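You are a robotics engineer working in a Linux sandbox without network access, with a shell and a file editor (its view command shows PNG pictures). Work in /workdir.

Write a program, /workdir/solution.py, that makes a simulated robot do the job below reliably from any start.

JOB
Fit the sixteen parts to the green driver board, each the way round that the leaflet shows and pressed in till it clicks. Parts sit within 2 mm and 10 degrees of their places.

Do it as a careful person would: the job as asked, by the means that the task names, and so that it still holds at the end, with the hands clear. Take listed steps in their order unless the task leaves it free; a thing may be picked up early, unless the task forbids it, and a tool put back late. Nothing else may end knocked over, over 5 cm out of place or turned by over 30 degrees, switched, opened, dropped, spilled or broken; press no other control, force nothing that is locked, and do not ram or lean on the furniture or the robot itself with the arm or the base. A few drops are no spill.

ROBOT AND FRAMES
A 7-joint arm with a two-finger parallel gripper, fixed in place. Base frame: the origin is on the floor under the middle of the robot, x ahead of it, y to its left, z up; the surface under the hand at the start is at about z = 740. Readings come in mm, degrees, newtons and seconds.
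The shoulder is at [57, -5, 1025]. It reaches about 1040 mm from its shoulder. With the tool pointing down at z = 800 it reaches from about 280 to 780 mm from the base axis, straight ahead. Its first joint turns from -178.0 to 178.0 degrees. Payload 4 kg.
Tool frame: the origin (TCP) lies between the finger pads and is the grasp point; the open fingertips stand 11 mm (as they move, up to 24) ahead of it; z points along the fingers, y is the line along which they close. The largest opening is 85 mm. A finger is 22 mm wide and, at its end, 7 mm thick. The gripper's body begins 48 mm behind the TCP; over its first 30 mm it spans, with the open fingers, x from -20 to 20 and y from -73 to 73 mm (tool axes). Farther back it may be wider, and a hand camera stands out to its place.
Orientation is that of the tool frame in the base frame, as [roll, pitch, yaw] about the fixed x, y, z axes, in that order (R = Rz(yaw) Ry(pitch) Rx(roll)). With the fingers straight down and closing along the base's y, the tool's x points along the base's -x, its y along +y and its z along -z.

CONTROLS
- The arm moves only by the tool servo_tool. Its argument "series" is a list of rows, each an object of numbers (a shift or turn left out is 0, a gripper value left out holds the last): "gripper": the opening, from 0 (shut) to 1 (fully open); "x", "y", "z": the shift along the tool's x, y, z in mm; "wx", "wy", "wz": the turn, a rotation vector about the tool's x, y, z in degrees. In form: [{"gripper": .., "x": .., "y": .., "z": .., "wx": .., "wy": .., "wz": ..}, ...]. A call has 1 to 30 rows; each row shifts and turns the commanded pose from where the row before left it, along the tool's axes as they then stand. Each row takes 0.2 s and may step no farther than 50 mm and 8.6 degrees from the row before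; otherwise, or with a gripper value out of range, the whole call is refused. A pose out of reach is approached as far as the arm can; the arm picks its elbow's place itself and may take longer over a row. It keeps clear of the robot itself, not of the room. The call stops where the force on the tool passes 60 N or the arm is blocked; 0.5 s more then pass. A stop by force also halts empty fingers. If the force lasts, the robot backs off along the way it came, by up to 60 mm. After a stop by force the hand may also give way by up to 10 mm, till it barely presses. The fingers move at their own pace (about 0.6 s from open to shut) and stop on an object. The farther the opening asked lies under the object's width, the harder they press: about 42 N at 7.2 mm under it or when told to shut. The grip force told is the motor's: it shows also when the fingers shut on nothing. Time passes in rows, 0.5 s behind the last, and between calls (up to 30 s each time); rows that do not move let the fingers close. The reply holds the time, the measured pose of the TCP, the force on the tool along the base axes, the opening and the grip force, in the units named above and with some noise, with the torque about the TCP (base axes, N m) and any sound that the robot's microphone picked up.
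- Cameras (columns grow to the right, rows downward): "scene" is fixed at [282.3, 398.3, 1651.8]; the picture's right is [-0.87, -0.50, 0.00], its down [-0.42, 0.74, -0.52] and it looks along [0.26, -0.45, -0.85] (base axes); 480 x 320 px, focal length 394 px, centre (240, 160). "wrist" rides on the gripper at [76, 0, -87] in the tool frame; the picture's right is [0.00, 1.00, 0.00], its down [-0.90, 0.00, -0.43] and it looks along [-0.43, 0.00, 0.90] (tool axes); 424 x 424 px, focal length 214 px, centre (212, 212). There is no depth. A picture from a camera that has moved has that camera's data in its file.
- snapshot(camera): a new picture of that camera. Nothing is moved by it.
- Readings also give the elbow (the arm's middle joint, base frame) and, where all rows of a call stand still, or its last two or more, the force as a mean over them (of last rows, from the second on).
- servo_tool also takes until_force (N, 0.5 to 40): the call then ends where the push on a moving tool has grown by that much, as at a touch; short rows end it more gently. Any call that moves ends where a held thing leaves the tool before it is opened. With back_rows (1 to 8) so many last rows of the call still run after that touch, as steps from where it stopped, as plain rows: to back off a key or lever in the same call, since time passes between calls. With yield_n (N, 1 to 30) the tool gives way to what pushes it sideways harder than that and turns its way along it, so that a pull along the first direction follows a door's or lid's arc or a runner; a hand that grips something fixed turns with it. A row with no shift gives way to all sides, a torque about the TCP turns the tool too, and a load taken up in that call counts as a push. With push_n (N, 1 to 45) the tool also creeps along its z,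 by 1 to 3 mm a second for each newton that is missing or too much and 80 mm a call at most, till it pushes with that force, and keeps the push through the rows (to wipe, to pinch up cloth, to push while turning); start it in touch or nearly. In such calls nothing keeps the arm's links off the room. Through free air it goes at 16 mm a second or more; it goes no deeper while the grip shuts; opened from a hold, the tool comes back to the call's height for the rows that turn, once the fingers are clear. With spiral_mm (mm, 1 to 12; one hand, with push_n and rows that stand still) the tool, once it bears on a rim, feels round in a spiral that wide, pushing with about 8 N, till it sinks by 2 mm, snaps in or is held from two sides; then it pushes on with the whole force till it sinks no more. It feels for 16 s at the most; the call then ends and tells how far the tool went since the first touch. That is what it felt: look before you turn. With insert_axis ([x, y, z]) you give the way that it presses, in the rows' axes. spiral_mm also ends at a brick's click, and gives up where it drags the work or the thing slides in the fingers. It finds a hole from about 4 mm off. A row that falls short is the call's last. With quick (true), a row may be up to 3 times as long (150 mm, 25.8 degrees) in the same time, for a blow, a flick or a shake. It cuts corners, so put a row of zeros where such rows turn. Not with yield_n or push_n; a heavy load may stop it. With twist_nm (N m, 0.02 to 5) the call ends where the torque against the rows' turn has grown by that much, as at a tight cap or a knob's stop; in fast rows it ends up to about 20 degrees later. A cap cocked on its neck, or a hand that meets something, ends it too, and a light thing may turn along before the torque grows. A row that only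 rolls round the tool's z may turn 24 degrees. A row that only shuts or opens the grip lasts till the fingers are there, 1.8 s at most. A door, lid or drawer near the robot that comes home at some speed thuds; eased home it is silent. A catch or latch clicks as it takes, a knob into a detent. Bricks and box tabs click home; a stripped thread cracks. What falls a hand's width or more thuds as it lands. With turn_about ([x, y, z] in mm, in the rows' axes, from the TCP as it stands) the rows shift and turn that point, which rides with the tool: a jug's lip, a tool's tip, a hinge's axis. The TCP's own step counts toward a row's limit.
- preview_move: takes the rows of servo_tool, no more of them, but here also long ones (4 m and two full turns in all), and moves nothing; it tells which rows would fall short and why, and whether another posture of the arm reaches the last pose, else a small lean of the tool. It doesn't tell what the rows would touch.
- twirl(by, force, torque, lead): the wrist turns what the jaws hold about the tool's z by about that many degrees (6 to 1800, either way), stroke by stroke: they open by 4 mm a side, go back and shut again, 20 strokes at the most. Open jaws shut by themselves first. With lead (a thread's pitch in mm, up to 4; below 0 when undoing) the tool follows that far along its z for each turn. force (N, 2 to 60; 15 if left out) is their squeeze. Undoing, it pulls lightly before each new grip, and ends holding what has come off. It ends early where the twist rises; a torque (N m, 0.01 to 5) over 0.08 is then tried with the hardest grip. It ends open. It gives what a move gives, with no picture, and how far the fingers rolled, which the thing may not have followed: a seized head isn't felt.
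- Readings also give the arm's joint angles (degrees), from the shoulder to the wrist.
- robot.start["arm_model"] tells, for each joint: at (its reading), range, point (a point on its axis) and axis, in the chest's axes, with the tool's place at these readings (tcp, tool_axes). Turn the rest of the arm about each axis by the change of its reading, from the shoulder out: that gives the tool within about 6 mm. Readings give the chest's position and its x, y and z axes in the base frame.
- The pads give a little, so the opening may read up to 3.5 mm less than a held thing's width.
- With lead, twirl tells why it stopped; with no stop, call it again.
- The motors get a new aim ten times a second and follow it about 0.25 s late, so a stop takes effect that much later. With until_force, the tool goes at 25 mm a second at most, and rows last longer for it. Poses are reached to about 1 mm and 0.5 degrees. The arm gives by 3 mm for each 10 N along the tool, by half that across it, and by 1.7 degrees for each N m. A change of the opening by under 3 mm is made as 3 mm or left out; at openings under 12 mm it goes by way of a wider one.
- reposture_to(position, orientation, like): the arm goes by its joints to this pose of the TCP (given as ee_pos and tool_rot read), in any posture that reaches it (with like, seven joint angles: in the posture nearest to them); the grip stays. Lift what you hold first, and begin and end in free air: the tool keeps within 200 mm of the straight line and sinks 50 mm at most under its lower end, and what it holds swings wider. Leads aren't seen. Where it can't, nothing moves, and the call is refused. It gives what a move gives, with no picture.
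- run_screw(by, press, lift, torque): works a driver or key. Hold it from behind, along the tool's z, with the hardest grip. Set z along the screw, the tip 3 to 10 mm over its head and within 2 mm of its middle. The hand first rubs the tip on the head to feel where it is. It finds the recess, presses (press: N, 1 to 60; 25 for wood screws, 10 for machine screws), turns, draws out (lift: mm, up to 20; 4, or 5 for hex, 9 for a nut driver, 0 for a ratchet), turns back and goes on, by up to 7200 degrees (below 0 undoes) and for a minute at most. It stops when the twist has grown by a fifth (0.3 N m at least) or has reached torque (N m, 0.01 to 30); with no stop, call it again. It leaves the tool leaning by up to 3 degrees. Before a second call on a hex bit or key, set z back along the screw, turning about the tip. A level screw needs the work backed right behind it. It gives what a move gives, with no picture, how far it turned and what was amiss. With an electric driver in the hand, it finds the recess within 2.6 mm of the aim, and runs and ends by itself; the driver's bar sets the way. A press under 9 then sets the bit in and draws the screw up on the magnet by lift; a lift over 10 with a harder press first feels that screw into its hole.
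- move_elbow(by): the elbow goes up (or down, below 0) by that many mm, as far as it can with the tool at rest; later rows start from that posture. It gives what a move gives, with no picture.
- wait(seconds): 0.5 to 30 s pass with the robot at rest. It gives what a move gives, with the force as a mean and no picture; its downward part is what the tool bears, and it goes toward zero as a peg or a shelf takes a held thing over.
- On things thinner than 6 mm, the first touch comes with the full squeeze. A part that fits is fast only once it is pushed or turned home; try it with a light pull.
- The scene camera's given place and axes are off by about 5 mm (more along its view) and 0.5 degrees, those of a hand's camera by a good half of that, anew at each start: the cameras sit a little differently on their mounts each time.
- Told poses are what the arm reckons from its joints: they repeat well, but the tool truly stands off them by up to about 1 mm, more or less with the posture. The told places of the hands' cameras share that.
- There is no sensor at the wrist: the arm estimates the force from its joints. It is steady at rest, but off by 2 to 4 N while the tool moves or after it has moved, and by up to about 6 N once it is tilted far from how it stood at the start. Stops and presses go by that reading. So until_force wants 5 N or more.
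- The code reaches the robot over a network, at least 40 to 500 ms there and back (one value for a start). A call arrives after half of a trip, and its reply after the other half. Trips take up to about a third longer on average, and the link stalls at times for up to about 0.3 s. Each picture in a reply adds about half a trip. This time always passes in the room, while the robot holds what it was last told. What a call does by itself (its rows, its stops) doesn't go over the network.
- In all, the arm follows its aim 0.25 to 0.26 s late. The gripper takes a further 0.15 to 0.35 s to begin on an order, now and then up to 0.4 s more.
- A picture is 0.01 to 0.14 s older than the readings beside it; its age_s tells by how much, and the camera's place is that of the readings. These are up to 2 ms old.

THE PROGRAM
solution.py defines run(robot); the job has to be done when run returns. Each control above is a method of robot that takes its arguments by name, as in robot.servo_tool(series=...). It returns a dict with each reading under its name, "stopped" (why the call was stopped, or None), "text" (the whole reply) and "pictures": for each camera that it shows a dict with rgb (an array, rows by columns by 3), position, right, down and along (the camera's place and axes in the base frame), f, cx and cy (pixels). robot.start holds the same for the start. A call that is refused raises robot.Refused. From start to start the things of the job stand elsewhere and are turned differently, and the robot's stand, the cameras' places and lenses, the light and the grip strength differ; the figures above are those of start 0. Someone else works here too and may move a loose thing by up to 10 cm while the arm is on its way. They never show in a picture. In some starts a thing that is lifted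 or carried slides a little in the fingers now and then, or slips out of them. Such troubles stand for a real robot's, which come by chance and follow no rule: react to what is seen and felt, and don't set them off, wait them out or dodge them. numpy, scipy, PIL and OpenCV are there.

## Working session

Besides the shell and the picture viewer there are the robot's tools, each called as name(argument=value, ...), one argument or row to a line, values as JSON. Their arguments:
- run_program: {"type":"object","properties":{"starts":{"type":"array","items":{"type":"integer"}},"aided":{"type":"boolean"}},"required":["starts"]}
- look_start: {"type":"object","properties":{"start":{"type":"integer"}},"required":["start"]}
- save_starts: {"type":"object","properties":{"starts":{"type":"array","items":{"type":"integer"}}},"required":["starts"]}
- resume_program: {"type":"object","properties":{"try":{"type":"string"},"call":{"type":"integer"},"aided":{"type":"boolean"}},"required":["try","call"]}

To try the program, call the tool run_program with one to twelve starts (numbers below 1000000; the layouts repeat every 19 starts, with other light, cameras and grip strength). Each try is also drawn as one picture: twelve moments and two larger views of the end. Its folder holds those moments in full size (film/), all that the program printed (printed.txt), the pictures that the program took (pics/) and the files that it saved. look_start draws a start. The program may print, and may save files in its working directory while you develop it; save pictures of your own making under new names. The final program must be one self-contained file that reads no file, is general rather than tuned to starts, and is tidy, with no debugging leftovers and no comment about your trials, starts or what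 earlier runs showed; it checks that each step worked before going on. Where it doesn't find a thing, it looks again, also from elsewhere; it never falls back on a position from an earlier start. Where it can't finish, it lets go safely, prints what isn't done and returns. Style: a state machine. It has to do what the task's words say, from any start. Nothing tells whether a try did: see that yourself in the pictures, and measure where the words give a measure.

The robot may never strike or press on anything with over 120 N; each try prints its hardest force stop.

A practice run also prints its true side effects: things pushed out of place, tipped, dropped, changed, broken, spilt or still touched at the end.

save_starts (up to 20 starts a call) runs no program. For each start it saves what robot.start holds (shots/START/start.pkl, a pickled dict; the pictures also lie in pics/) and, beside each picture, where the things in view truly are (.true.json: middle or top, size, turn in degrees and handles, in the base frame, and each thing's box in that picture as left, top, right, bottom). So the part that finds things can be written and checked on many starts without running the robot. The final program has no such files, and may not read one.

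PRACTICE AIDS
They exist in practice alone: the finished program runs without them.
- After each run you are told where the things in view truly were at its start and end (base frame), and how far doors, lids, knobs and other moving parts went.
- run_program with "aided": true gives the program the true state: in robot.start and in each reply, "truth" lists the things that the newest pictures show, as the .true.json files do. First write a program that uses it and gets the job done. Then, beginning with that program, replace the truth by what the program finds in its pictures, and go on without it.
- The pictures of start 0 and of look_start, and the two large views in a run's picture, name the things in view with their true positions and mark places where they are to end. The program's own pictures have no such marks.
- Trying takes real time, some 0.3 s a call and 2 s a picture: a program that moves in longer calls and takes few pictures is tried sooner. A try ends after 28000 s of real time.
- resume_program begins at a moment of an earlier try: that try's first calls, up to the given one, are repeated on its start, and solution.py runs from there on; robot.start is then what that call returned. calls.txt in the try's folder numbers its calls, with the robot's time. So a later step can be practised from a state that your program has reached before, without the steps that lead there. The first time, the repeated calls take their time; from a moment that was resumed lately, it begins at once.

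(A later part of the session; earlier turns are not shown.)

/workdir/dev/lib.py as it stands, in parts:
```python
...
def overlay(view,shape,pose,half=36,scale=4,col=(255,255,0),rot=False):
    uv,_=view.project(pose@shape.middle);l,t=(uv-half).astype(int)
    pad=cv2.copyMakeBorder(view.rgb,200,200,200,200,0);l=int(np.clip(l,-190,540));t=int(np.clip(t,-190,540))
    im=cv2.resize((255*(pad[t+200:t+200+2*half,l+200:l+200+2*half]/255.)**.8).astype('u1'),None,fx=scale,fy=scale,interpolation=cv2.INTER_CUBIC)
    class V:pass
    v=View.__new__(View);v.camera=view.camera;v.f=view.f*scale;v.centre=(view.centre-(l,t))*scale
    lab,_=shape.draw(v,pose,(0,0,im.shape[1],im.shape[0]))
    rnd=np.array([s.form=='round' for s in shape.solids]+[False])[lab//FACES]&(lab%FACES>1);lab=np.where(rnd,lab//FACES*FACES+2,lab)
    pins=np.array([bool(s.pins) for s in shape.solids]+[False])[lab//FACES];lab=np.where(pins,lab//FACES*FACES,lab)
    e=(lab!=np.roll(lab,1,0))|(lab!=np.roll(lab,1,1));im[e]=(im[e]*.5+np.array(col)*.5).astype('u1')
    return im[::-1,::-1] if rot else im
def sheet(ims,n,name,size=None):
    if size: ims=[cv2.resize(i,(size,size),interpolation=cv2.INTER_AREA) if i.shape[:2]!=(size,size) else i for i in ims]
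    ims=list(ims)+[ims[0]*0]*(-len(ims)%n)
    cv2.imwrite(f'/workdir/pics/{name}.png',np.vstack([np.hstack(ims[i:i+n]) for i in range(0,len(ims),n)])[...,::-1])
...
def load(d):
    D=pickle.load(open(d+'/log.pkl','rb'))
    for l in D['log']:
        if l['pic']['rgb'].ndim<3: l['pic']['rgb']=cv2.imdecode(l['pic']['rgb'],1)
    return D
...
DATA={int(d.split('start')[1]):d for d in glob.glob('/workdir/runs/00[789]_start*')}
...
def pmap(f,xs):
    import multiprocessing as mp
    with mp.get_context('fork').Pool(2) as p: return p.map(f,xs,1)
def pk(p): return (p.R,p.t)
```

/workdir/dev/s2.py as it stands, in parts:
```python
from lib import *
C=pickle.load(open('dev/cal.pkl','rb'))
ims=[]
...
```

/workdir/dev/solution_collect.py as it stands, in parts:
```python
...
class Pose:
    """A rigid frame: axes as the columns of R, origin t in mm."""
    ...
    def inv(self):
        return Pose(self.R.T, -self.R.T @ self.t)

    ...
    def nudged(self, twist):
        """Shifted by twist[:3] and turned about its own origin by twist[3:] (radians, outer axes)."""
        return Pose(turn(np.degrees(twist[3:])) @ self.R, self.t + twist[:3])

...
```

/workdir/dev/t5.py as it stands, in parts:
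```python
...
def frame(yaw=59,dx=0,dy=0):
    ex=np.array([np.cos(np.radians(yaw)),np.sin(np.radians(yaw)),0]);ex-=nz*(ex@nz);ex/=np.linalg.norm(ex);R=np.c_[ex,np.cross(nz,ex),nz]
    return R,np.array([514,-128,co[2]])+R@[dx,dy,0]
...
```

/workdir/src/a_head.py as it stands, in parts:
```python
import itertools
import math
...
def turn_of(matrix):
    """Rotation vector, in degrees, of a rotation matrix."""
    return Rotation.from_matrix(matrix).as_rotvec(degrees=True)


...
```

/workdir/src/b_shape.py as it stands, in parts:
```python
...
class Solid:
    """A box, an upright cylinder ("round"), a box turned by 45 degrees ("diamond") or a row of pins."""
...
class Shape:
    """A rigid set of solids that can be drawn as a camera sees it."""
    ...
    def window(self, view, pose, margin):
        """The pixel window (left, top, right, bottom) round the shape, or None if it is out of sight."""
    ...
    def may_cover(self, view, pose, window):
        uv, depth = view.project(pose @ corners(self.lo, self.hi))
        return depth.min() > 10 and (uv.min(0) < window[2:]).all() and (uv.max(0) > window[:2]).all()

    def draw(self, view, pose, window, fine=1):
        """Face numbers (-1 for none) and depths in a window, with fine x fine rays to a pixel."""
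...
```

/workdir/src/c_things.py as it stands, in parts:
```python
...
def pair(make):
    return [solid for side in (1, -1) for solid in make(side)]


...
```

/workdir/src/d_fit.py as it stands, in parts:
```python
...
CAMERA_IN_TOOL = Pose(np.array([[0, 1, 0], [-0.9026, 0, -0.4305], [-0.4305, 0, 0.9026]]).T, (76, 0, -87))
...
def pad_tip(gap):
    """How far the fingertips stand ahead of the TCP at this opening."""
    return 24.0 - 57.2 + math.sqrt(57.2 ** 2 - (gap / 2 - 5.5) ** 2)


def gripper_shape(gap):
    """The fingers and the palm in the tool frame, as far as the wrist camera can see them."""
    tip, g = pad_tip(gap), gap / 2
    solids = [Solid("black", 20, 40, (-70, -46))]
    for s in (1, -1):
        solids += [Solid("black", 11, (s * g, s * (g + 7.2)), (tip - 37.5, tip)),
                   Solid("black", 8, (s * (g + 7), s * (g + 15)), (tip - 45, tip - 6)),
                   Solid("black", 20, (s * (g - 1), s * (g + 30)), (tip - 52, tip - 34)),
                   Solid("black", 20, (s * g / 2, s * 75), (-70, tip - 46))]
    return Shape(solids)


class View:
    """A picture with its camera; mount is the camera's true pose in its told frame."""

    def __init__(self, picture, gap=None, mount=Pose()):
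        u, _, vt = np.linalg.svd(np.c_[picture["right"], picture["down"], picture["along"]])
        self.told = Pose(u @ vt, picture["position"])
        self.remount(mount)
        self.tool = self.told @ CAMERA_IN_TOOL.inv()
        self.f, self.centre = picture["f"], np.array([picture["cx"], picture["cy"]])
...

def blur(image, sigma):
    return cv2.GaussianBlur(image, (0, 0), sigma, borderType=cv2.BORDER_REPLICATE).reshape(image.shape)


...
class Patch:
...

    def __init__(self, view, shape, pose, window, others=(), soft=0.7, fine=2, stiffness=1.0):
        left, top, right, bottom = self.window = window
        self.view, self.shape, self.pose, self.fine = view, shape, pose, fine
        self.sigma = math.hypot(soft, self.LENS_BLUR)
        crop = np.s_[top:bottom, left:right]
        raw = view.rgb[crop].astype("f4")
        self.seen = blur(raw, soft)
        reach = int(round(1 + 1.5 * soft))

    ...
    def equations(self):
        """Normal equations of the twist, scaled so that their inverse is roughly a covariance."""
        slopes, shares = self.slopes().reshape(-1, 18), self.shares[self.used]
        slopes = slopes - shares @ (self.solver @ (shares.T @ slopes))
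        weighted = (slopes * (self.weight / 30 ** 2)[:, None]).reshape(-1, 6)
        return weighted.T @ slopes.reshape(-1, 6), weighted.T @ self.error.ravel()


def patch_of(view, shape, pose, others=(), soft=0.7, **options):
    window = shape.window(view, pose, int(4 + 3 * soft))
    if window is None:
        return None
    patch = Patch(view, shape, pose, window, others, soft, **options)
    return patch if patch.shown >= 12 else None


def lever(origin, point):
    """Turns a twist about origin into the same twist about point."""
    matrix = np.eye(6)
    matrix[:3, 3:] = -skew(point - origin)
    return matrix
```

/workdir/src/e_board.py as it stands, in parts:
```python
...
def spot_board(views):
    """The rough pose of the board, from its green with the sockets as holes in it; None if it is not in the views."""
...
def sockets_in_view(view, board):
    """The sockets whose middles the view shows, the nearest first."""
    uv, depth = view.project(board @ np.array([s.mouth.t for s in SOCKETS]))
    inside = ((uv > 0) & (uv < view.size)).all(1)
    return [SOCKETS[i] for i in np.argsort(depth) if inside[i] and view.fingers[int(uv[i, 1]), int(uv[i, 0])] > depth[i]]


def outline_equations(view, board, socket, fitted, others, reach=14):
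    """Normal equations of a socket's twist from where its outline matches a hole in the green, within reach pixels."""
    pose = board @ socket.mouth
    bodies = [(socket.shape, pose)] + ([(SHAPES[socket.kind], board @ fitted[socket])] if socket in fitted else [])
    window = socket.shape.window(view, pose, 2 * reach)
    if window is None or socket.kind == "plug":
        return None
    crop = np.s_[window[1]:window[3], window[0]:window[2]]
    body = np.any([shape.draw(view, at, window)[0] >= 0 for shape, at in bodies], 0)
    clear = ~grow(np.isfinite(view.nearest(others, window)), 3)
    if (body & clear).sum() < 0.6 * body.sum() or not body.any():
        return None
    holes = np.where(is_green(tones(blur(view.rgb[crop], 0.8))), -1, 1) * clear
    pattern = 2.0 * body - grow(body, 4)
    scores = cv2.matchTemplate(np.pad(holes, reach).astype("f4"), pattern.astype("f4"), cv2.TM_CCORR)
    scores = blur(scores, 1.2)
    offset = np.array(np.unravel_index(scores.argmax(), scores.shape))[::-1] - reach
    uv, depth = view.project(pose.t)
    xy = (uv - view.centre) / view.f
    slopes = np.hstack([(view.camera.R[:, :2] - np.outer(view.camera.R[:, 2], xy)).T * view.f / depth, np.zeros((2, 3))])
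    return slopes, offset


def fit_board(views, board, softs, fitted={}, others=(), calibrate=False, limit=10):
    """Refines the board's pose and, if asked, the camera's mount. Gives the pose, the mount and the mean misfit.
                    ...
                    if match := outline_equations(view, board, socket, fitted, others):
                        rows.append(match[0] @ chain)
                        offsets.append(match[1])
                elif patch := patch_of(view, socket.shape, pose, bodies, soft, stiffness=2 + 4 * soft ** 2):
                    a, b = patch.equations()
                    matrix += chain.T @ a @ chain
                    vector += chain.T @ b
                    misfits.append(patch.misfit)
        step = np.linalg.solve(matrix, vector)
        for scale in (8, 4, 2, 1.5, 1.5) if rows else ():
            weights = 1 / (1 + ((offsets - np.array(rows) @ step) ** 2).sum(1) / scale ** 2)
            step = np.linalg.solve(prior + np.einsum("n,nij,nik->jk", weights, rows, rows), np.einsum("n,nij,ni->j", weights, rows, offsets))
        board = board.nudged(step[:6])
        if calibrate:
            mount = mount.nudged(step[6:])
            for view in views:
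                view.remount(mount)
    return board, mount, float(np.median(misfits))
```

View /workdir/pics/a.png

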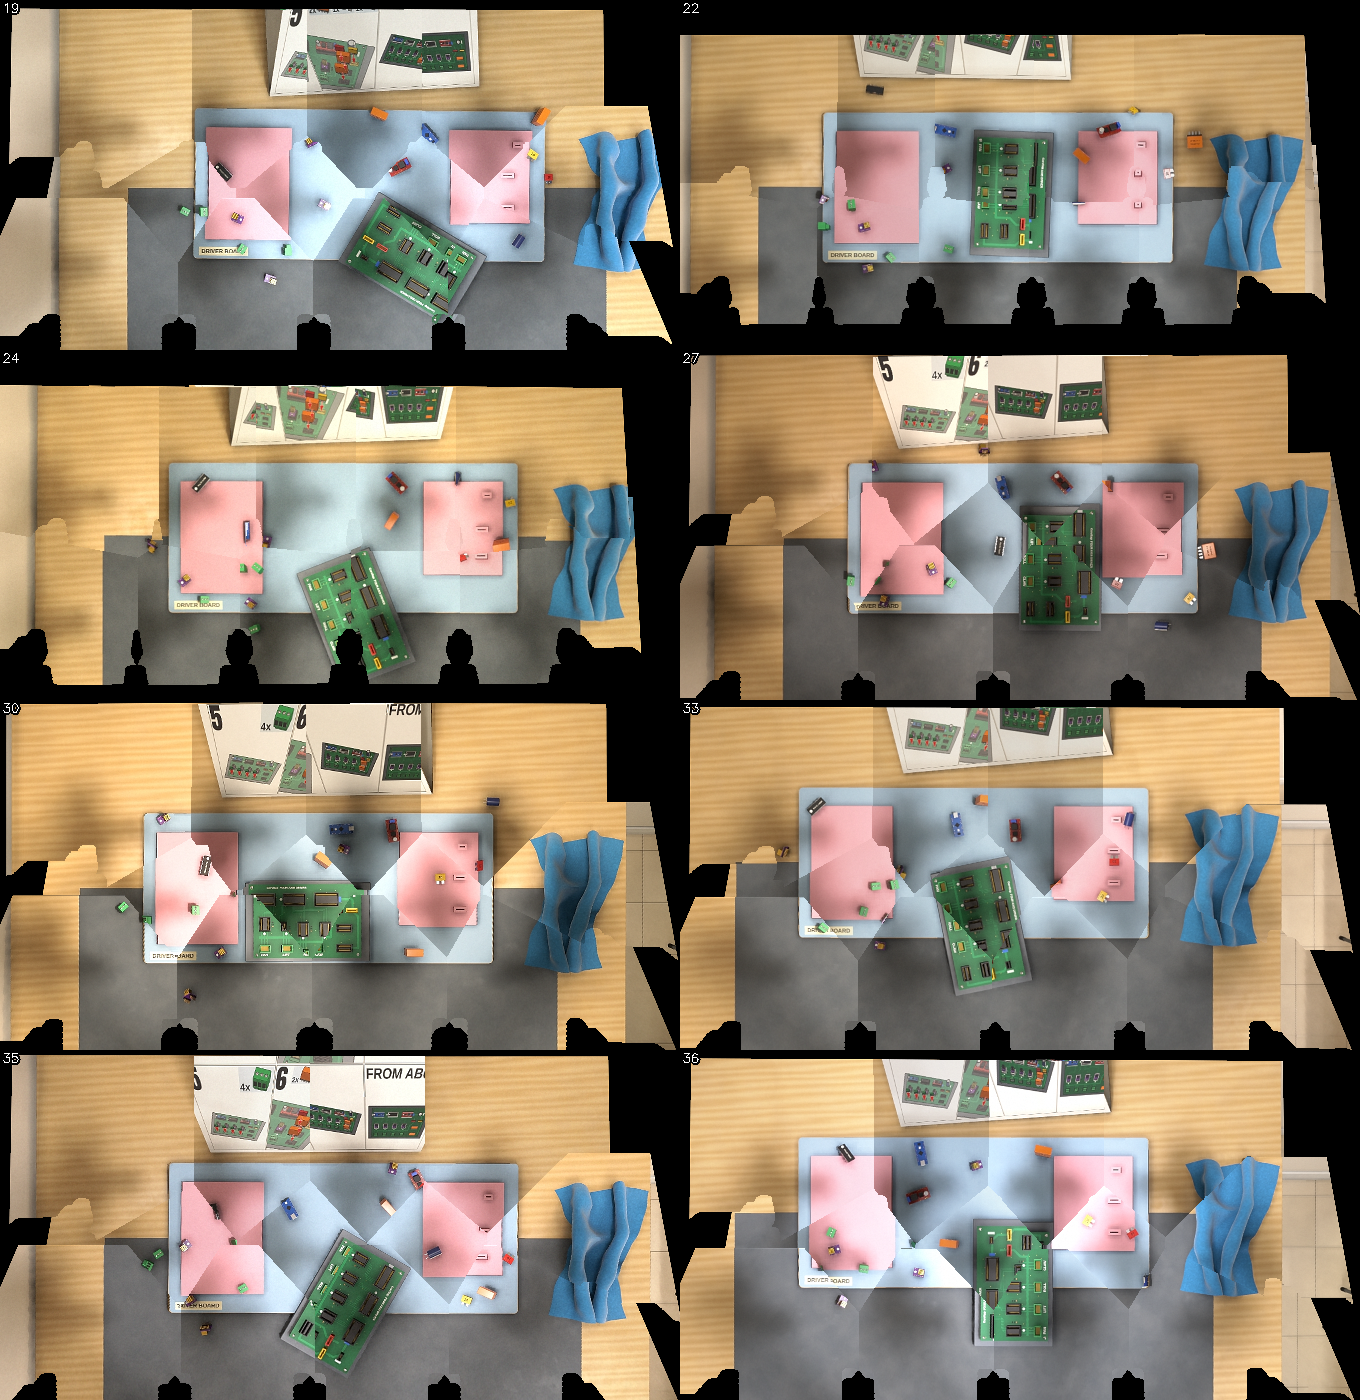

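```bash
cd /workdir && cat > dev/b6.py <<'E'
from dims import *
C=pickle.load(open('dev/cal.pkl','rb'))
gap=85.2
def pads(p):
    g=gap/2;tip=pad_tip(gap)
    return Shape(pair(lambda s:[Solid('black',p['w'],(s*g,s*(g+p['r'])),(tip-p['l'],tip)),Solid('grey',p['w'],(s*(g+p['r']),s*(g+p['t'])),(tip-p['l'],tip))]))
def links(gap):
    tip,g=pad_tip(gap),gap/2
    return Shape(pair(lambda s:[Solid('black',8,(s*(g+7.6),s*(g+15)),(tip-45,tip-7)),Solid('black',20,(s*(g+4),s*(g+30)),(tip-55,tip-37))]))
p={'w':10.25,'r':2.25,'t':7.8,'l':36};E=[]
for s in sorted(DATA):
    D=load(DATA[s]);b,m=(Pose(*p) for p in C[s]);e=[]
    for l in [l for l in D['log'] if l['tag']=='board'][:3]:
        v=View(l['pic'],None,m);v.fingers=links(gap).draw(v,v.tool,(0,0,424,424))[1]
        q=v.tool
        for soft in (2.5,2.5,1.5,1.5,1,.7,.7):
            a,g=patch_of(v,pads(p),q,soft=soft,stiffness=2+4*soft**2).equations();q=q.nudged(np.linalg.solve(a+np.diag([.05]*3+[1e9]*3),g))
        e.append((v.tool.inv()@q).t)
    print(s,l['gap'],np.mean(e,0),np.std(e,0));E.append(np.mean(e,0))
print(np.mean(E,0),np.median(E,0),np.std(E,0))
E
python3 dev/b6.py
```

```text
19 85.0 [-2.8  -0.31 -1.68] [0.01 0.03 0.09]
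20 85.2 [-0.4   0.09 -0.2 ] [0.04 0.02 0.21]
21 85.1 [-0.46 -0.34  1.27] [0.04 0.   0.29]
22 85.3 [-0.56 -0.39  0.21] [0.05 0.01 0.16]
23 85.3 [-0.81  0.08  2.21] [0.03 0.03 0.37]
24 85.3 [-0.58 -0.08  3.47] [0.08 0.01 0.44]
25 85.2 [-0.6  -0.17 -2.49] [0.08 0.07 0.24]
26 85.2 [-0.67  0.3  -1.81] [0.02 0.02 0.4 ]
27 85.2 [-0.57 -0.57 -1.47] [0.07 0.01 0.18]
28 85.2 [-0.97 -0.25 -1.24] [0.08 0.03 0.13]
29 85.2 [-0.6   0.07 -0.85] [0.01 0.03 0.23]
30 85.3 [-0.9   0.3  -1.06] [0.07 0.03 0.1 ]
31 85.1 [-0.97 -0.19 -0.34] [0.06 0.02 0.34]
32 85.1 [-0.73  0.12 -1.85] [0.06 0.03 0.35]
33 85.3 [-0.61  0.48  0.81] [0.06 0.01 0.32]
34 85.2 [-0.77  0.2  -0.62] [0.06 0.02 0.21]
35 85.3 [-0.67 -0.08  0.2 ] [0.03 0.02 0.28]
36 85.3 [-0.86  0.32 -0.79] [0.02 0.01 0.25]
37 85.2 [-0.65 -0.13 -0.65] [0.04 0.   0.26]
[-0.8  -0.03 -0.36] [-0.67 -0.08 -0.65] [0.5  0.27 1.44]
```

```bash
cd /workdir && python3 - <<'E'
import re
p='src/d_fit.py';s=open(p).read()
a=s.index('def gripper_shape');b=s.index('class View')
s=s[:a]+'''def pad_shape(gap):
    """The two finger pads in the tool frame, as they show in pictures."""
    g, x, z = gap / 2, (-10.95, 9.55), (pad_tip(gap) - 36.4, pad_tip(gap) - 0.4)
    return Shape(pair(lambda s: [Solid("black", x, (s * g, s * (g + 2.25)), z), Solid("grey", x, (s * (g + 2.25), s * (g + 7.8)), z)]))


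def link_shape(gap):
    """The links behind the pads and the palm, as far as the wrist camera can see them."""
    g, tip = gap / 2, pad_tip(gap)
    return Shape([Solid("black", 20, 40, (-70, -46)),
                  *pair(lambda s: [Solid("black", 8, (s * (g + 7.6), s * (g + 15)), (tip - 45, tip - 7)),
                                   Solid("black", 20, (s * (g + 2), s * (g + 30)), (tip - 55, tip - 36)),
                                   Solid("black", 20, (s * g / 2, s * 75), (-70, tip - 46))])])


@functools.lru_cache(64)
def finger_depths(gap, mount, f, size):
    """The depth of the gripper in each pixel of a wrist picture."""
    lens = Lens(CAMERA_IN_TOOL @ mount, f, size)
    return np.minimum(*(shape(gap).draw(lens, Pose(), (0, 0, *size))[1] for shape in (pad_shape, link_shape)))


class Lens:
    """A pinhole camera."""

    def __init__(self, camera, f, size):
        self.camera, self.f, self.size, self.centre = camera, f, size, np.array(size) / 2

    def project(self, points):
        q = (points - self.camera.t) @ self.camera.R
        return q[..., :2] / np.maximum(q[..., 2:], 1e-3) * self.f + self.centre, q[..., 2]

    def rays(self, uv):
        """Directions, of depth 1, through these pixel positions."""
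        xy = (np.asarray(uv, float) - self.centre) / self.f
        return xy @ self.camera.R[:, :2].T + self.camera.R[:, 2]

    def on_level(self, uv, z):
        rays = self.rays(uv)
        return self.camera.t + rays * (z - self.camera.t[2]) / rays[..., 2:]


class View(Lens):
    """A wrist picture; mount is the camera's true pose in its told frame."""

    def __init__(self, picture, gap, mount=Pose()):
        u, _, vt = np.linalg.svd(np.c_[picture["right"], picture["down"], picture["along"]])
        self.told, self.rgb = Pose(u @ vt, picture["position"]), np.asarray(picture["rgb"])
        super().__init__(self.told, picture["f"], self.rgb.shape[1::-1])
        self.centre = np.array([picture["cx"], picture["cy"]])
        self.tool, self.gap = self.told @ CAMERA_IN_TOOL.inv(), gap
        self.remount(mount)

    def remount(self, mount):
        self.mount, self.camera = mount, self.told @ mount
        self.fingers = finger_depths(round(self.gap), mount, self.f, self.size)

    def nearest(self, bodies, window, fingers=True):
        """The depth, in a window, of the nearest of the fingers and these shapes at their poses."""
        depth = self.fingers[window[1]:window[3], window[0]:window[2]] + (0 if fingers else np.inf)
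        for shape, pose in bodies:
            if shape.may_cover(self, pose, window):
                depth = np.minimum(depth, shape.draw(self, pose, window)[1])
        return depth


'''+s[s.index('def blur'):]
s=s.replace('others=(), soft=0.7, fine=2, stiffness=1.0):','others=(), soft=0.7, fine=2, stiffness=1.0, fingers=True):').replace('view.nearest(others, window)','view.nearest(others, window, fingers)')
open(p,'w').write(s)
p='src/a_head.py';s=open(p).read();s=s.replace('import itertools','import functools\nimport itertools');open(p,'w').write(s)
p='src/e_board.py';s=open(p).read()
s=s.replace('''        step = np.linalg.solve(matrix, vector)
''','''            if calibrate and soft:
                pads = patch_of(view, pad_shape(view.gap), view.tool, [(link_shape(view.gap), view.tool)], soft, stiffness=2 + 4 * soft ** 2, fingers=False)
                chain = np.hstack([np.zeros((6, 6)), -lever(view.camera.t, view.tool.t) @ np.kron(np.eye(2), view.told.R)])
                a, b = pads.equations()
                matrix += chain.T @ a @ chain
                vector += chain.T @ b
        step = np.linalg.solve(matrix, vector)
''')
open(p,'w').write(s)
E
cat dev/b3.py; cat > dev/b7.py <<'E'
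from lib import *
def f(s):
    D=load(DATA[s]);T=[t for t in D['truth'] if t['name']=='driver board'][0];t0=time.process_time()
    sv=[View(l['pic'],l['gap']) for l in D['log'] if l['tag']=='survey'];bv=[View(l['pic'],l['gap']) for l in D['log'] if l['tag']=='board']
    b=spot_board(sv);b,_,_=fit_board(bv,b,(None,))
    b,m,mis=fit_board(bv,b,(None,None,2.5,1.8,1.2,1.2,.7,.7),calibrate=True)
    e=(b@np.array([0,0,-12]))-T['centre']
    print(s,len(bv),'mount',CAMERA_IN_TOOL.R@m.t,turn_of(m.R),'err',e,b.R.T@e,round(mis,3),round(time.process_time()-t0,1),flush=True)
    return s,(pk(b),pk(m)),e,b.R.T@e
R=pmap(f,sorted(DATA))
for i in (2,3):print(np.mean([r[i] for r in R],0),np.std([r[i] for r in R],0))
pickle.dump({r[0]:r[1] for r in R},open('dev/cal2.pkl','wb'))
E
python3 dev/b7.py
```

```text
from lib import *
C=pickle.load(open('dev/cal.pkl','rb'));ims=[]
for s in (28,22):
    D=load(DATA[s]);b,m=(Pose(*p) for p in C[s])
    for l in D['log'][4:8:2]:
        v=View(l['pic'],l['gap'],m);im=(255*(v.rgb/255.)**.6).astype('u1')
        ims.append(np.hstack([cv2.resize(im[235:345,x:x+110],None,fx=4,fy=4,interpolation=cv2.INTER_CUBIC) for x in (55,259)]))
    print([l['gap'] for l in D['log'][:8]])
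cv2.imwrite('pics/a.png',np.vstack([np.hstack(ims[:2]),np.hstack(ims[2:])])[...,::-1])
19 5 mount [-3.17 -1.14  1.87] [-1.03  0.37  0.04] err [ 0.89  0.13 -1.98] [ 0.56 -0.72 -1.98] 0.244 2.5
20 5 mount [-3.1   1.09  6.66] [-0.09  0.4  -0.04] err [ 0.49 -1.87 -0.3 ] [-1.92 -0.15 -0.31] 0.082 2.6
21 4 mount [ 0.12 -0.36 -1.48] [ 0.33  0.26 -0.09] err [ 1.15 -1.27 -0.14] [-1.65 -0.45 -0.21] 0.122 2.1
22 5 mount [-1.45 -2.17 -3.76] [-0.29  0.41 -0.09] err [ 1.6  -0.02 -0.52] [-1.6  -0.03 -0.52] 0.107 2.4
24 3 mount [-1.2   1.1  -0.71] [-0.25 -0.14  0.34] err [0.67 0.22 0.18] [-0.71  0.04  0.15] 0.125 1.6
23 4 mount [0.9  0.02 3.12] [-0.19 -0.3   0.07] err [-2.34 -0.76 -0.44] [-2.44 -0.38 -0.4 ] 0.133 2.1
25 4 mount [ 0.79 -2.35 -5.85] [ 0.1   0.35 -0.11] err [-1.25 -0.61 -1.67] [-1.4  -0.14 -1.66] 0.097 2.1
26 5 mount [ 1.44 -0.93 -1.16] [-0.25 -0.12 -0.08] err [-0.41 -0.69  0.3 ] [-0.65 -0.47  0.3 ] 0.167 2.6
27 5 mount [ 1.37 -0.29 -0.61] [-0.1   0.37 -0.25] err [0.61 0.48 0.1 ] [-0.62 -0.48  0.09] 0.104 2.5
28 5 mount [ 3.18 -1.78 -1.66] [ 0.16  0.24 -0.14] err [-1.17 -0.2  -0.54] [-1.09 -0.48 -0.54] 0.131 2.5
29 5 mount [ 0.32  0.43 -0.7 ] [ 0.11  0.48 -0.09] err [0.49 0.56 0.21] [-0.62 -0.42  0.2 ] 0.131 2.5
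30 5 mount [ 0.9  -2.6  -4.96] [ 0.01  0.03 -0.06] err [-0.35  0.35 -0.27] [-0.34 -0.35 -0.27] 0.2 2.5
31 5 mount [ 1.55 -0.73  2.93] [-0.1   0.16 -0.04] err [-1.19 -1.81 -0.62] [-2.12  0.44 -0.62] 0.115 2.5
32 5 mount [2.61 0.06 4.38] [ 0.11  0.34 -0.17] err [-0.19 -0.45  0.79] [-0.05 -0.48  0.79] 0.105 2.6
33 4 mount [-1.37 -2.13  0.79] [ 0.04 -0.35  0.27] err [ 0.55 -1.05 -0.05] [-0.33  1.14 -0.06] 0.107 2.3
34 4 mount [-0.11 -0.04  0.65] [ 0.06 -0.29  0.02] err [ 0.54 -0.19  0.34] [-0.54  0.2   0.33] 0.161 2.1
35 5 mount [ 4.39  4.09 -1.08] [-0.55  0.12  0.02] err [ 0.15 -0.91 -0.05] [-0.58  0.72 -0.05] 0.146 2.6
36 5 mount [-2.79 -0.47  1.13] [-0.24  0.05 -0.01] err [-0.7  -0.97  0.1 ] [-0.7  -0.97  0.11] 0.165 2.7
37 4 mount [ 2.53 -1.49 -0.87] [-0.06  0.21 -0.08] err [ 1.01  0.15 -0.42] [-1.01 -0.08 -0.44] 0.195 2.2
[ 0.03 -0.47 -0.26] [0.98 0.71 0.64]
[-0.94 -0.16 -0.27] [0.73 0.49 0.64]
```

```bash
cd /workdir && sed -i "s/    v=View.__new__(View);v.camera=view.camera;v.f=view.f\*scale;v.centre=(view.centre-(l,t))\*scale/    v=Lens(view.camera,view.f*scale,(1,1));v.centre=(view.centre-(l,t))*scale/" dev/lib.py && cat >> dev/lib.py <<'E'
def outline(view,bodies,scale=2,im=None,col=(255,255,0)):
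    if im is None: im=cv2.resize((255*(view.rgb/255.)**.8).astype('u1'),None,fx=scale,fy=scale,interpolation=cv2.INTER_CUBIC)
    v=Lens(view.camera,view.f*scale,im.shape[1::-1]);v.centre=view.centre*scale
    for sh,p in bodies:
        w=sh.window(v,p,2)
        if w is None: continue
        m=(sh.draw(v,p,w)[0]>=0).astype('u1');e=m>cv2.erode(m,np.ones((3,3),'u1'));c=im[w[1]:w[3],w[0]:w[2]];c[e]=(c[e]*.4+np.array(col)*.6).astype('u1')
    return im
def calib(s,_c={}):
    if not _c:_c.update(pickle.load(open('/workdir/dev/cal2.pkl','rb')))
    return [Pose(*p) for p in _c[s]]
E
cat > dev/b8.py <<'E'
from lib import *
s=19;D=load(DATA[s]);b,m=calib(s);bv=[View(l['pic'],l['gap'],m) for l in D['log'] if l['tag']=='board']
for v in bv:
    b2,_,mis=fit_board([v],b,(None,1.2,.7,.7),limit=16);print(b2.t-b.t,turn_of(b2.R@b.R.T),mis)
sheet([outline(v,[(k.shape,b@k.mouth) for k in SOCKETS]+[(pad_shape(v.gap),v.tool)])[:700] for v in bv[:4]],2,'a')
E
python3 dev/b8.py
```

```text
[0.18 0.29 0.32] [ 0.3  -1.39  0.07] 0.2306903526186943
[-0.08 -0.2   0.38] [ 0.62 -0.05  0.03] 0.19643211364746094
[0.24 0.41 0.24] [-0.25  0.66 -0.21] 0.22293566167354584
[-0.06  0.46  0.39] [-1.16  0.04 -0.34] 0.1962265521287918
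[-0.39  0.02  0.03] [-0.88 -0.98 -0.23] 0.18954379856586456
```

View /workdir/pics/a.png

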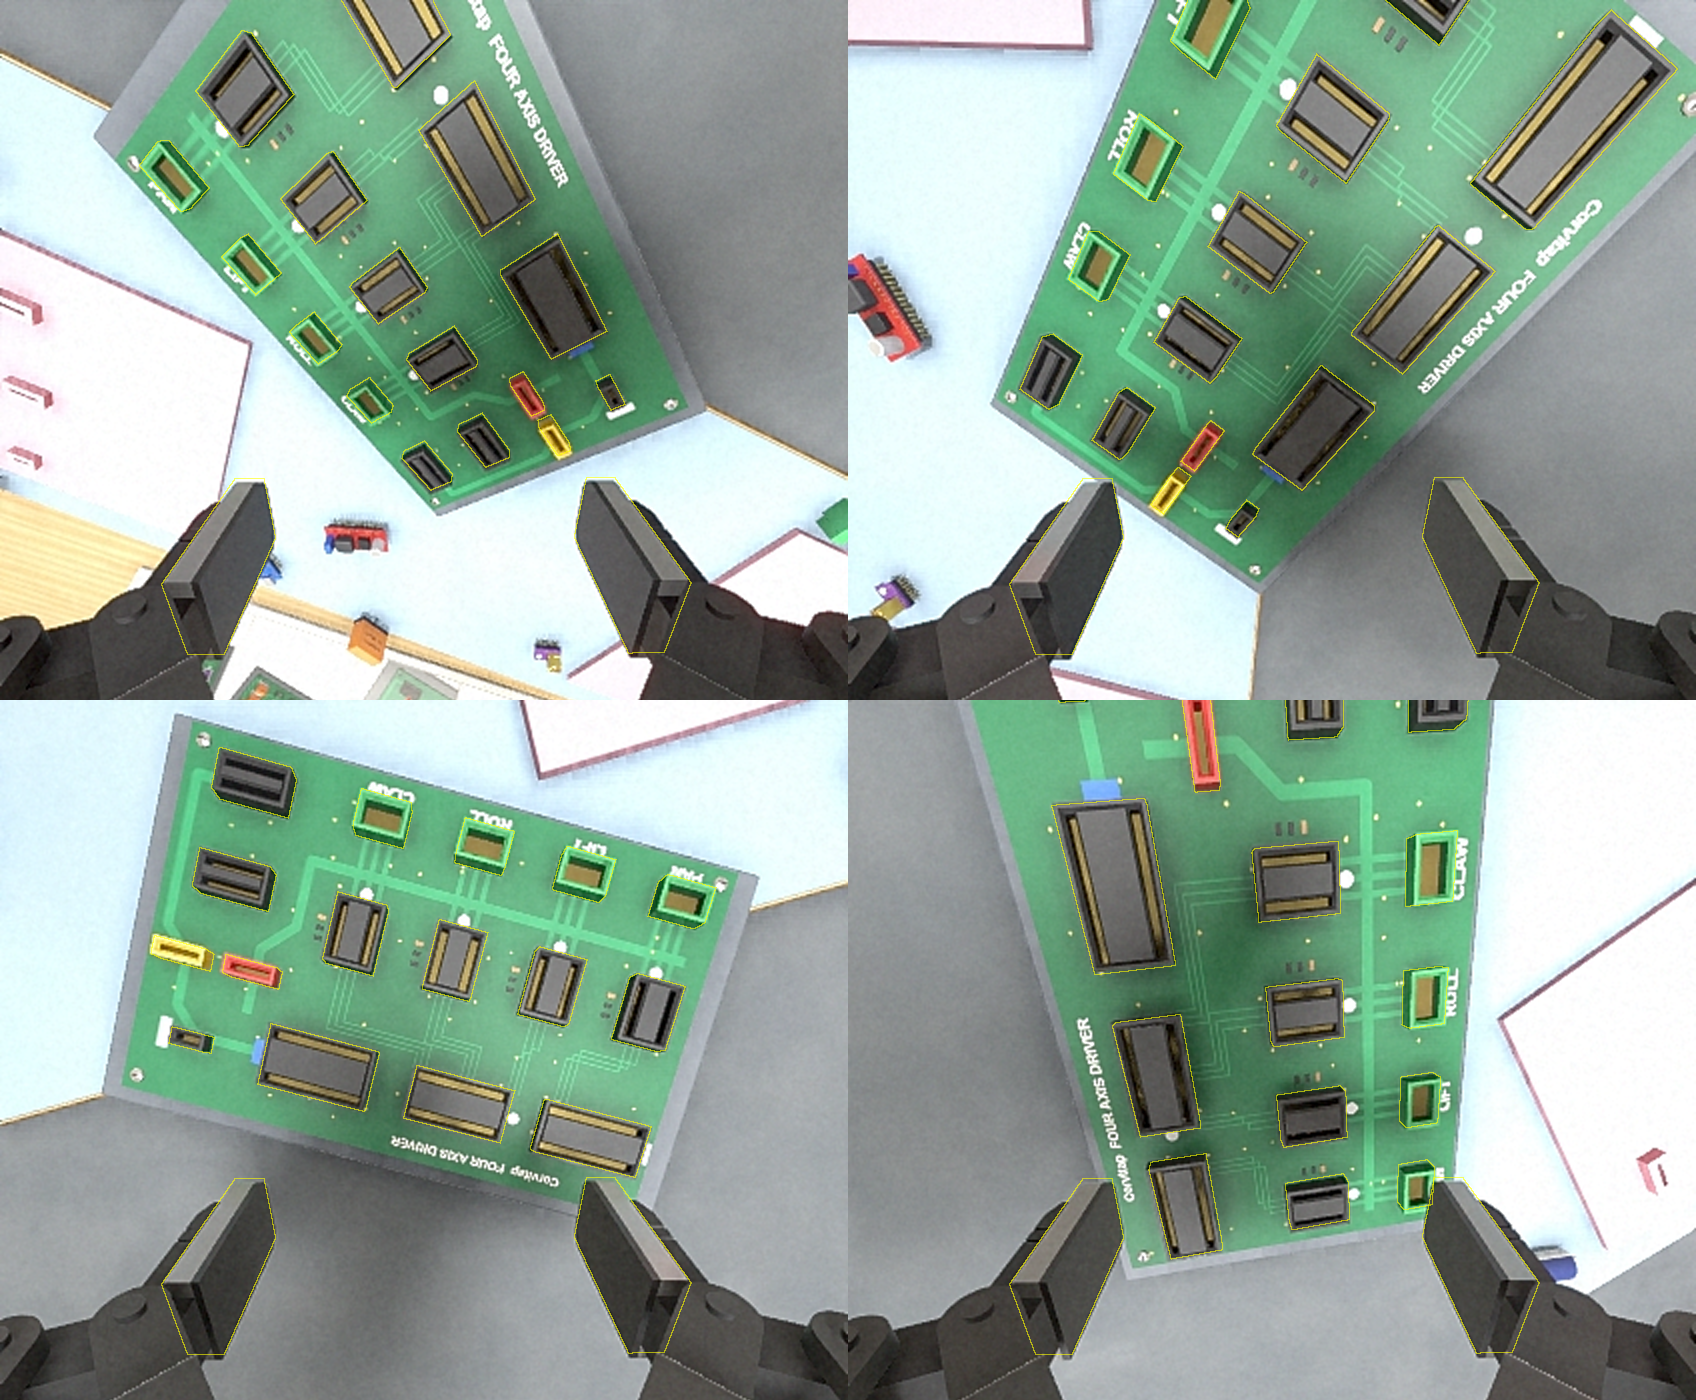

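```bash
cd /workdir && cat > dev/b9.py <<'E'
from lib import *
def warp(pic,q):
    # q: f scale-1, k1, dcx, dcy  -> ideal picture
    uv=np.dstack(np.meshgrid(np.arange(424),np.arange(424)))+.5;xy=(uv-212)/pic['f'];r2=(xy**2).sum(-1,keepdims=True)
    src=xy*(1+q[0]+q[1]*r2)*pic['f']+212+q[2:4]
    return {**pic,'rgb':cv2.remap(pic['rgb'],(src-.5).astype('f4'),None,cv2.INTER_CUBIC,borderMode=cv2.BORDER_REPLICATE)}
def f(s):
    D=load(DATA[s]);b,m=calib(s);L=[l for l in D['log'] if l['tag']=='board'];q=np.zeros(4);T=[t for t in D['truth'] if t['name']=='driver board'][0]
    for it in range(4):
        vs=[View(warp(l['pic'],q),l['gap'],m) for l in L];H=np.diag([.05]*3+[300]*3+[.05]*3+[1e4]*3+[1e2,1e2,.05,.05]);g=np.zeros(16);mis=[]
        for v in vs:
            for k in sockets_in_view(v,b):
                pose=b@k.mouth;p=patch_of(v,k.shape,pose,soft=.8,stiffness=4)
                if not p: continue
                uv,d=v.project(pose.t);xy=(uv-v.centre)/v.f;r2=xy@xy
                ex=np.zeros((6,4));ex[:3]=v.camera.R[:,:2]@np.c_[xy,xy*r2,np.eye(2)/v.f]*d;ex[:3,0]=-v.camera.R[:,2]*d
                ch=np.hstack([lever(b.t,pose.t),-lever(v.camera.t,pose.t)@np.kron(np.eye(2),v.told.R),ex]);a,bb=p.equations();H+=ch.T@a@ch;g+=ch.T@bb;mis.append(p.misfit)
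        if it==0:m0=np.median(mis)
        st=np.linalg.solve(H,g);b=b.nudged(st[:6]);m=m.nudged(st[6:12]);q=q+st[12:]
    print(s,L[0]['pic']['f'],L[0]['pic']['cx'],'f%%,k1%% %s c %s'%(q[:2]*100,q[2:]),'sd',(np.sqrt(np.diag(np.linalg.inv(H)))[12:]*[100,100,1,1]),round(m0,3),round(np.median(mis),3),turn_of(m.R),(b@np.array([0,0,-12]))-T['centre'],flush=True)
R=pmap(f,sorted(DATA))
E
python3 dev/b9.py
```

```text
20 214.4 212.0 f%,k1% [ 0.39 -0.57] c [-0.28  1.3 ] sd [0.11 0.04 0.13 0.2 ] 0.078 0.076 [-0.46  0.22  0.31] [ 0.52 -1.87 -0.51]
19 214.4 212.0 f%,k1% [-0.76 -0.57] c [-0.65  0.27] sd [0.08 0.03 0.08 0.14] 0.221 0.19 [-0.2   1.02 -2.09] [0.4  0.4  0.74]
21 214.4 212.0 f%,k1% [ 0.  -0.4] c [-0.06  0.2 ] sd [0.13 0.06 0.14 0.2 ] 0.108 0.112 [ 0.09 -0.09  0.7 ] [ 2.4  -1.32 -6.21]
22 214.4 212.0 f%,k1% [ 0.06 -0.27] c [-0.24 -0.09] sd [0.14 0.05 0.12 0.18] 0.089 0.089 [-0.34  1.03 -1.57] [ 1.01 -0.02  2.86]
24 214.4 212.0 f%,k1% [ 1.6  -0.54] c [0.09 2.18] sd [0.36 0.08 0.18 0.46] 0.109 0.111 [-0.72 -0.61  1.62] [0.2  0.2  1.68]
23 214.4 212.0 f%,k1% [-0.08 -0.38] c [ 0.11 -0.01] sd [0.11 0.04 0.11 0.15] 0.117 0.123 [-0.14 -0.41  0.48] [-1.68 -0.75 -5.82]
25 214.4 212.0 f%,k1% [-1.01 -0.91] c [-0.01  1.02] sd [0.16 0.06 0.14 0.21] 0.1 0.099 [-0.2   0.68 -1.02] [-1.75 -0.63  0.29]
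26 214.4 212.0 f%,k1% [ 0.7  -0.24] c [0.11 0.54] sd [0.11 0.04 0.1  0.13] 0.155 0.153 [-0.44  0.33 -1.27] [-0.38 -0.72  0.12]
27 214.4 212.0 f%,k1% [-0.13 -0.25] c [-0.89  0.05] sd [0.14 0.05 0.12 0.18] 0.089 0.084 [-0.2   0.77 -1.16] [0.43 0.5  1.05]
28 214.4 212.0 f%,k1% [-0.79 -0.91] c [0.01 0.75] sd [0.1  0.04 0.09 0.14] 0.121 0.127 [-0.03  0.34 -0.32] [-1.29 -0.22 -0.2 ]
29 214.4 212.0 f%,k1% [-0.55 -0.21] c [-0.08  0.31] sd [0.13 0.05 0.12 0.18] 0.119 0.115 [-0.07  1.22 -1.87] [0.28 0.6  1.17]
30 214.4 212.0 f%,k1% [-0.09 -0.07] c [0.07 0.16] sd [0.09 0.05 0.11 0.16] 0.15 0.155 [ 0.12 -0.01  0.09] [-0.27  0.38 -0.78]
31 214.4 212.0 f%,k1% [-0.85 -0.76] c [-0.43  0.8 ] sd [0.1  0.05 0.12 0.18] 0.105 0.103 [-0.3  -0.26  0.58] [-0.97 -1.86 -1.74]
32 214.4 212.0 f%,k1% [-0.04 -0.37] c [0.42 0.27] sd [0.11 0.06 0.11 0.17] 0.095 0.09 [ 0.08  0.64 -1.04] [-0.7  -0.41  3.01]
33 214.4 212.0 f%,k1% [ 0.29 -0.22] c [-0.35 -0.08] sd [0.17 0.06 0.15 0.22] 0.09 0.092 [-0.05 -1.45  3.  ] [ 0.73 -1.02 -1.3 ]
34 214.4 212.0 f%,k1% [0.84 0.51] c [ 0.14 -0.36] sd [0.13 0.06 0.12 0.19] 0.138 0.142 [ 0.29 -0.32  0.16] [ 0.65 -0.19 -0.09]
35 214.4 212.0 f%,k1% [ 0.42 -0.18] c [-0.11  0.19] sd [0.11 0.05 0.1  0.15] 0.131 0.129 [-0.52  0.08  0.19] [ 0.31 -0.91 -0.84]
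36 214.4 212.0 f%,k1% [-0.22 -0.29] c [-0.32  0.05] sd [0.09 0.04 0.08 0.12] 0.15 0.151 [-0.33  0.72 -1.71] [-0.46 -0.98 -1.  ]
37 214.4 212.0 f%,k1% [ 0.16 -0.03] c [-0.34 -0.96] sd [0.13 0.05 0.12 0.17] 0.143 0.139 [ 0.02  0.81 -1.58] [ 0.98  0.2  -0.48]
```

```bash
cd /workdir && cat > dev/b9.py <<'E'
from lib import *
def warp(pic,q):
    uv=np.dstack(np.meshgrid(np.arange(424),np.arange(424)))+.5;xy=(uv-212)/pic['f'];r2=(xy**2).sum(-1,keepdims=True)
    src=xy*(1+q[0]+q[1]*r2)*pic['f']+212+q[2:4]
    return {**pic,'rgb':cv2.remap(pic['rgb'],(src-.5).astype('f4'),None,cv2.INTER_CUBIC,borderMode=cv2.BORDER_REPLICATE)}
def f(s):
    D=load(DATA[s]);b,m=calib(s);L=[l for l in D['log'] if l['tag'] in('board','survey')];q=np.zeros(4);T=[t for t in D['truth'] if t['name']=='driver board'][0]
    for it in range(10):
        free=it>4;soft=[2,1.5,1,.8,.8][it%5] if it<5 else .8
        vs=[View(warp(l['pic'],q),l['gap'],m) for l in L];H=np.diag([.05]*3+[300]*3+[.05]*3+[1e4]*3+([1e2,1e2,.05,.05] if free else [1e12]*4));g=np.zeros(16);mis=[]
        for l,v in zip(L,vs):
            for k in sockets_in_view(v,b):
                pose=b@k.mouth
                if np.linalg.norm(pose.t-v.camera.t)>330:continue
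                p=patch_of(v,k.shape,pose,soft=soft,stiffness=2+4*soft**2)
                if not p: continue
                uv,d=v.project(pose.t);xy=(uv-v.centre)/v.f;r2=xy@xy
                ex=np.zeros((6,4));ex[:3]=v.camera.R[:,:2]@np.c_[xy,xy*r2,np.eye(2)/v.f]*d;ex[:3,0]=-v.camera.R[:,2]*d
                ch=np.hstack([lever(b.t,pose.t),-lever(v.camera.t,pose.t)@np.kron(np.eye(2),v.told.R),ex]);a,bb=p.equations();H+=ch.T@a@ch;g+=ch.T@bb
                if l['tag']=='board':mis.append(p.misfit)
        if it==4:m0=np.median(mis);old=(turn_of(m.R),CAMERA_IN_TOOL.R@m.t,(b@np.array([0,0,-12]))-T['centre'])
        st=np.linalg.solve(H,g);b=b.nudged(st[:6]);m=m.nudged(st[6:12]);q=q+st[12:]
    print(s,'f,k1%% %s c %s'%(q[:2]*100,q[2:]),round(m0,3),round(np.median(mis),3),old[0],old[2],'->',turn_of(m.R),(b@np.array([0,0,-12]))-T['centre'],flush=True)
R=pmap(f,sorted(DATA))
E
python3 dev/b9.py; python3 - <<'E'
import pickle,glob
for d in sorted(glob.glob('/workdir/runs/00[89]*'))[:8]:
    D=pickle.load(open(d+'/log.pkl','rb'));print([l['pic']['f'] for l in D['log'] if l['tag']=='scene'],end=' ')
E
```

```text
19 f,k1% [-0.14 -0.08] c [-0.73  0.08] 0.205 0.208 [-0.06  0.1   0.33] [0.39 0.38 0.5 ] -> [-0.07  0.02  0.33] [0.43 0.38 0.41]
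20 f,k1% [ 0.57 -0.17] c [-0.15 -0.15] 0.084 0.083 [-0.29  0.29 -0.11] [ 0.48 -1.93 -0.16] -> [-0.28  0.3  -0.12] [ 0.43 -1.95  0.16]
21 f,k1% [ 0.01 -0.1 ] c [ 0.03 -0.29] 0.121 0.12 [ 0.13  0.26 -0.07] [ 1.19 -1.27 -0.22] -> [ 0.19  0.24 -0.1 ] [ 1.12 -1.25  0.15]
22 f,k1% [-0.36 -0.21] c [-0.26 -0.07] 0.097 0.095 [-0.46  0.29  0.11] [ 1.92 -0.04 -2.37] -> [-0.43  0.28  0.12] [ 1.72 -0.06 -1.19]
24 f,k1% [-0.95 -0.01] c [ 0.6  -1.85] 0.115 0.112 [-0.22 -0.21  0.47] [ 1.73  0.16 -3.93] -> [ 0.15 -0.13  0.49] [ 1.84  0.14 -4.27]
23 f,k1% [ 0.08 -0.01] c [-0.14 -0.14] 0.122 0.12 [-0.17 -0.09 -0.  ] [-2.01 -0.73 -2.74] -> [-0.14 -0.09 -0.  ] [-2.   -0.74 -2.87]
25 f,k1% [0.06 0.02] c [-0.41  0.11] 0.103 0.105 [0.09 0.14 0.15] [-1.64 -0.63 -0.36] -> [0.08 0.09 0.15] [-1.63 -0.62 -0.31]
26 f,k1% [ 0.15 -0.04] c [ 0.25 -0.2 ] 0.156 0.158 [-0.3  -0.18 -0.23] [-0.53 -0.73  1.06] -> [-0.26 -0.15 -0.23] [-0.54 -0.73  1.04]
27 f,k1% [-0.18  0.06] c [-1.01  0.04] 0.093 0.087 [-0.13  0.29 -0.1 ] [0.49 0.49 0.58] -> [-0.13  0.17 -0.09] [0.46 0.47 0.86]
28 f,k1% [0.08 0.05] c [-0.14 -0.63] 0.123 0.13 [0.2  0.12 0.08] [-1.46 -0.26  0.64] -> [0.3  0.13 0.08] [-1.46 -0.26  0.62]
29 f,k1% [-0.09  0.  ] c [0.08 0.07] 0.117 0.116 [-0.01  0.29 -0.06] [0.5  0.54 0.07] -> [-0.03  0.29 -0.06] [0.52 0.52 0.05]
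30 f,k1% [-0.08  0.1 ] c [0.32 0.12] 0.155 0.156 [ 0.06  0.17 -0.27] [-0.4   0.35  0.01] -> [ 0.05  0.21 -0.26] [-0.39  0.35 -0.05]
31 f,k1% [-0.06 -0.19] c [-0.57  0.03] 0.111 0.11 [-0.04  0.15  0.09] [-1.28 -1.79 -0.33] -> [-0.03  0.07  0.1 ] [-1.27 -1.79 -0.41]
32 f,k1% [ 0.16 -0.39] c [0.48 0.91] 0.092 0.095 [ 0.05  0.   -0.22] [-0.54 -0.48  2.01] -> [-0.13  0.05 -0.2 ] [-0.56 -0.45  2.19]
33 f,k1% [-0.07  0.12] c [ 0.34 -0.3 ] 0.099 0.098 [ 0.1  -0.24 -0.02] [ 0.59 -1.02 -0.7 ] -> [ 0.17 -0.22 -0.01] [ 0.6  -1.02 -0.66]
34 f,k1% [-0.29  0.24] c [ 0.25 -0.11] 0.144 0.155 [-0.   -0.28 -0.12] [ 0.62 -0.18  0.06] -> [ 0.05 -0.25 -0.12] [ 0.67 -0.2  -0.05]
35 f,k1% [-0.04  0.05] c [-0.47 -0.72] 0.129 0.135 [-0.49  0.09  0.03] [ 0.25 -0.93 -0.51] -> [-0.36  0.03  0.01] [ 0.21 -0.92 -0.3 ]
36 f,k1% [-0.23 -0.17] c [0.06 0.23] 0.157 0.163 [-0.11 -0.29 -0.01] [-0.88 -1.04  0.66] -> [-0.17 -0.27 -0.02] [-0.81 -1.03  0.44]
37 f,k1% [ 0.07 -0.3 ] c [-0.3   0.25] 0.146 0.15 [-0.08 -0.1   0.09] [ 1.04  0.13 -0.45] -> [-0.16 -0.13  0.1 ] [ 1.04  0.13 -0.51]
[393.3] [420.0] [378.5] [425.5] [439.6] [439.6] [367.1] [439.6] 
```

```bash
cd /workdir && python3 - <<'E'
p='src/e_board.py';s=open(p).read()
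s=s.replace("inside = ((uv > 0) & (uv < view.size)).all(1)\n    return [SOCKETS[i]","inside = ((uv > 0) & (uv < view.size)).all(1) & (depth < 300)\n    return [SOCKETS[i]")
s=s.replace("if calibrate and soft:","if calibrate and soft and view in views[:5]:")
open(p,'w').write(s)
p='dev/b7.py';s=open(p).read()
s=s.replace("fit_board(bv,b,(None,None,2.5,1.8,1.2,1.2,.7,.7),calibrate=True)","fit_board(bv+sv,b,(None,None,2.2,1.5,1,.7,.7),calibrate=True)")
open(p,'w').write(s)
E
python3 dev/b7.py
```

```text
19 5 mount [-5.37 -0.53  0.68] [-0.26  0.09  0.32] err [ 0.6   0.24 -0.72] [ 0.51 -0.4  -0.72] 0.24 2.4
20 5 mount [-2.94  1.26  6.78] [-0.17  0.32 -0.06] err [ 0.55 -1.89 -0.46] [-1.96 -0.2  -0.46] 0.085 2.5
21 4 mount [ 0.31 -0.34 -1.48] [ 0.25  0.25 -0.09] err [ 1.18 -1.3  -0.2 ] [-1.69 -0.45 -0.27] 0.134 2.3
22 5 mount [-1.36 -1.74 -3.75] [-0.33  0.25  0.06] err [ 1.62 -0.05 -0.71] [-1.63 -0.   -0.71] 0.123 2.4
24 3 mount [-1.34  1.32 -0.32] [-0.18 -0.22  0.41] err [ 0.74  0.19 -0.28] [-0.75  0.09 -0.32] 0.128 1.8
23 4 mount [ 0.89 -0.49  3.19] [-0.18 -0.1  -0.03] err [-2.32 -0.72 -0.37] [-2.41 -0.34 -0.33] 0.14 2.3
25 4 mount [ 0.68 -1.67 -6.01] [0.15 0.1  0.11] err [-1.36 -0.65 -1.47] [-1.52 -0.15 -1.45] 0.097 2.2
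26 5 mount [ 1.48 -0.91 -1.16] [-0.26 -0.13 -0.17] err [-0.39 -0.7   0.23] [-0.64 -0.48  0.23] 0.164 2.5
27 5 mount [ 1.37  0.03 -0.63] [-0.1   0.25 -0.16] err [0.62 0.46 0.05] [-0.62 -0.47  0.04] 0.117 2.4
28 5 mount [ 3.1  -1.33 -1.85] [ 0.18  0.07 -0.  ] err [-1.21 -0.22 -0.36] [-1.12 -0.51 -0.36] 0.165 2.4
29 5 mount [ 0.49  0.89 -0.6 ] [ 0.03  0.3  -0.03] err [ 0.54  0.55 -0.01] [-0.66 -0.4  -0.01] 0.138 2.4
30 5 mount [ 0.83 -3.06 -4.99] [ 0.03  0.21 -0.22] err [-0.36  0.35 -0.18] [-0.36 -0.36 -0.18] 0.223 2.3
31 5 mount [ 1.45 -0.52  2.81] [-0.06  0.09  0.03] err [-1.25 -1.81 -0.42] [-2.14  0.49 -0.42] 0.129 2.5
32 5 mount [2.63 0.55 4.53] [ 0.11  0.13 -0.13] err [-0.16 -0.47  0.55] [-0.02 -0.49  0.55] 0.106 2.8
33 4 mount [-1.53 -2.63  0.82] [ 0.07 -0.18  0.04] err [ 0.48 -1.06 -0.13] [-0.25  1.13 -0.14] 0.116 2.2
34 4 mount [-0.02 -0.18  0.65] [ 0.01 -0.25 -0.07] err [ 0.55 -0.17  0.23] [-0.54  0.19  0.22] 0.188 2.2
35 5 mount [ 4.29  4.21 -1.02] [-0.52  0.08  0.03] err [ 0.15 -0.92 -0.02] [-0.58  0.72 -0.02] 0.181 2.4
36 5 mount [-3.    0.27  0.71] [-0.15 -0.24  0.06] err [-0.8  -1.03  0.4 ] [-0.78 -1.03  0.42] 0.175 2.5
37 4 mount [ 2.54 -0.67 -0.99] [-0.07 -0.1   0.09] err [ 1.    0.12 -0.28] [-1.   -0.06 -0.3 ] 0.189 2.1
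[ 0.01 -0.48 -0.22] [0.99 0.71 0.44]
[-0.96 -0.14 -0.22] [0.74 0.49 0.44]
```

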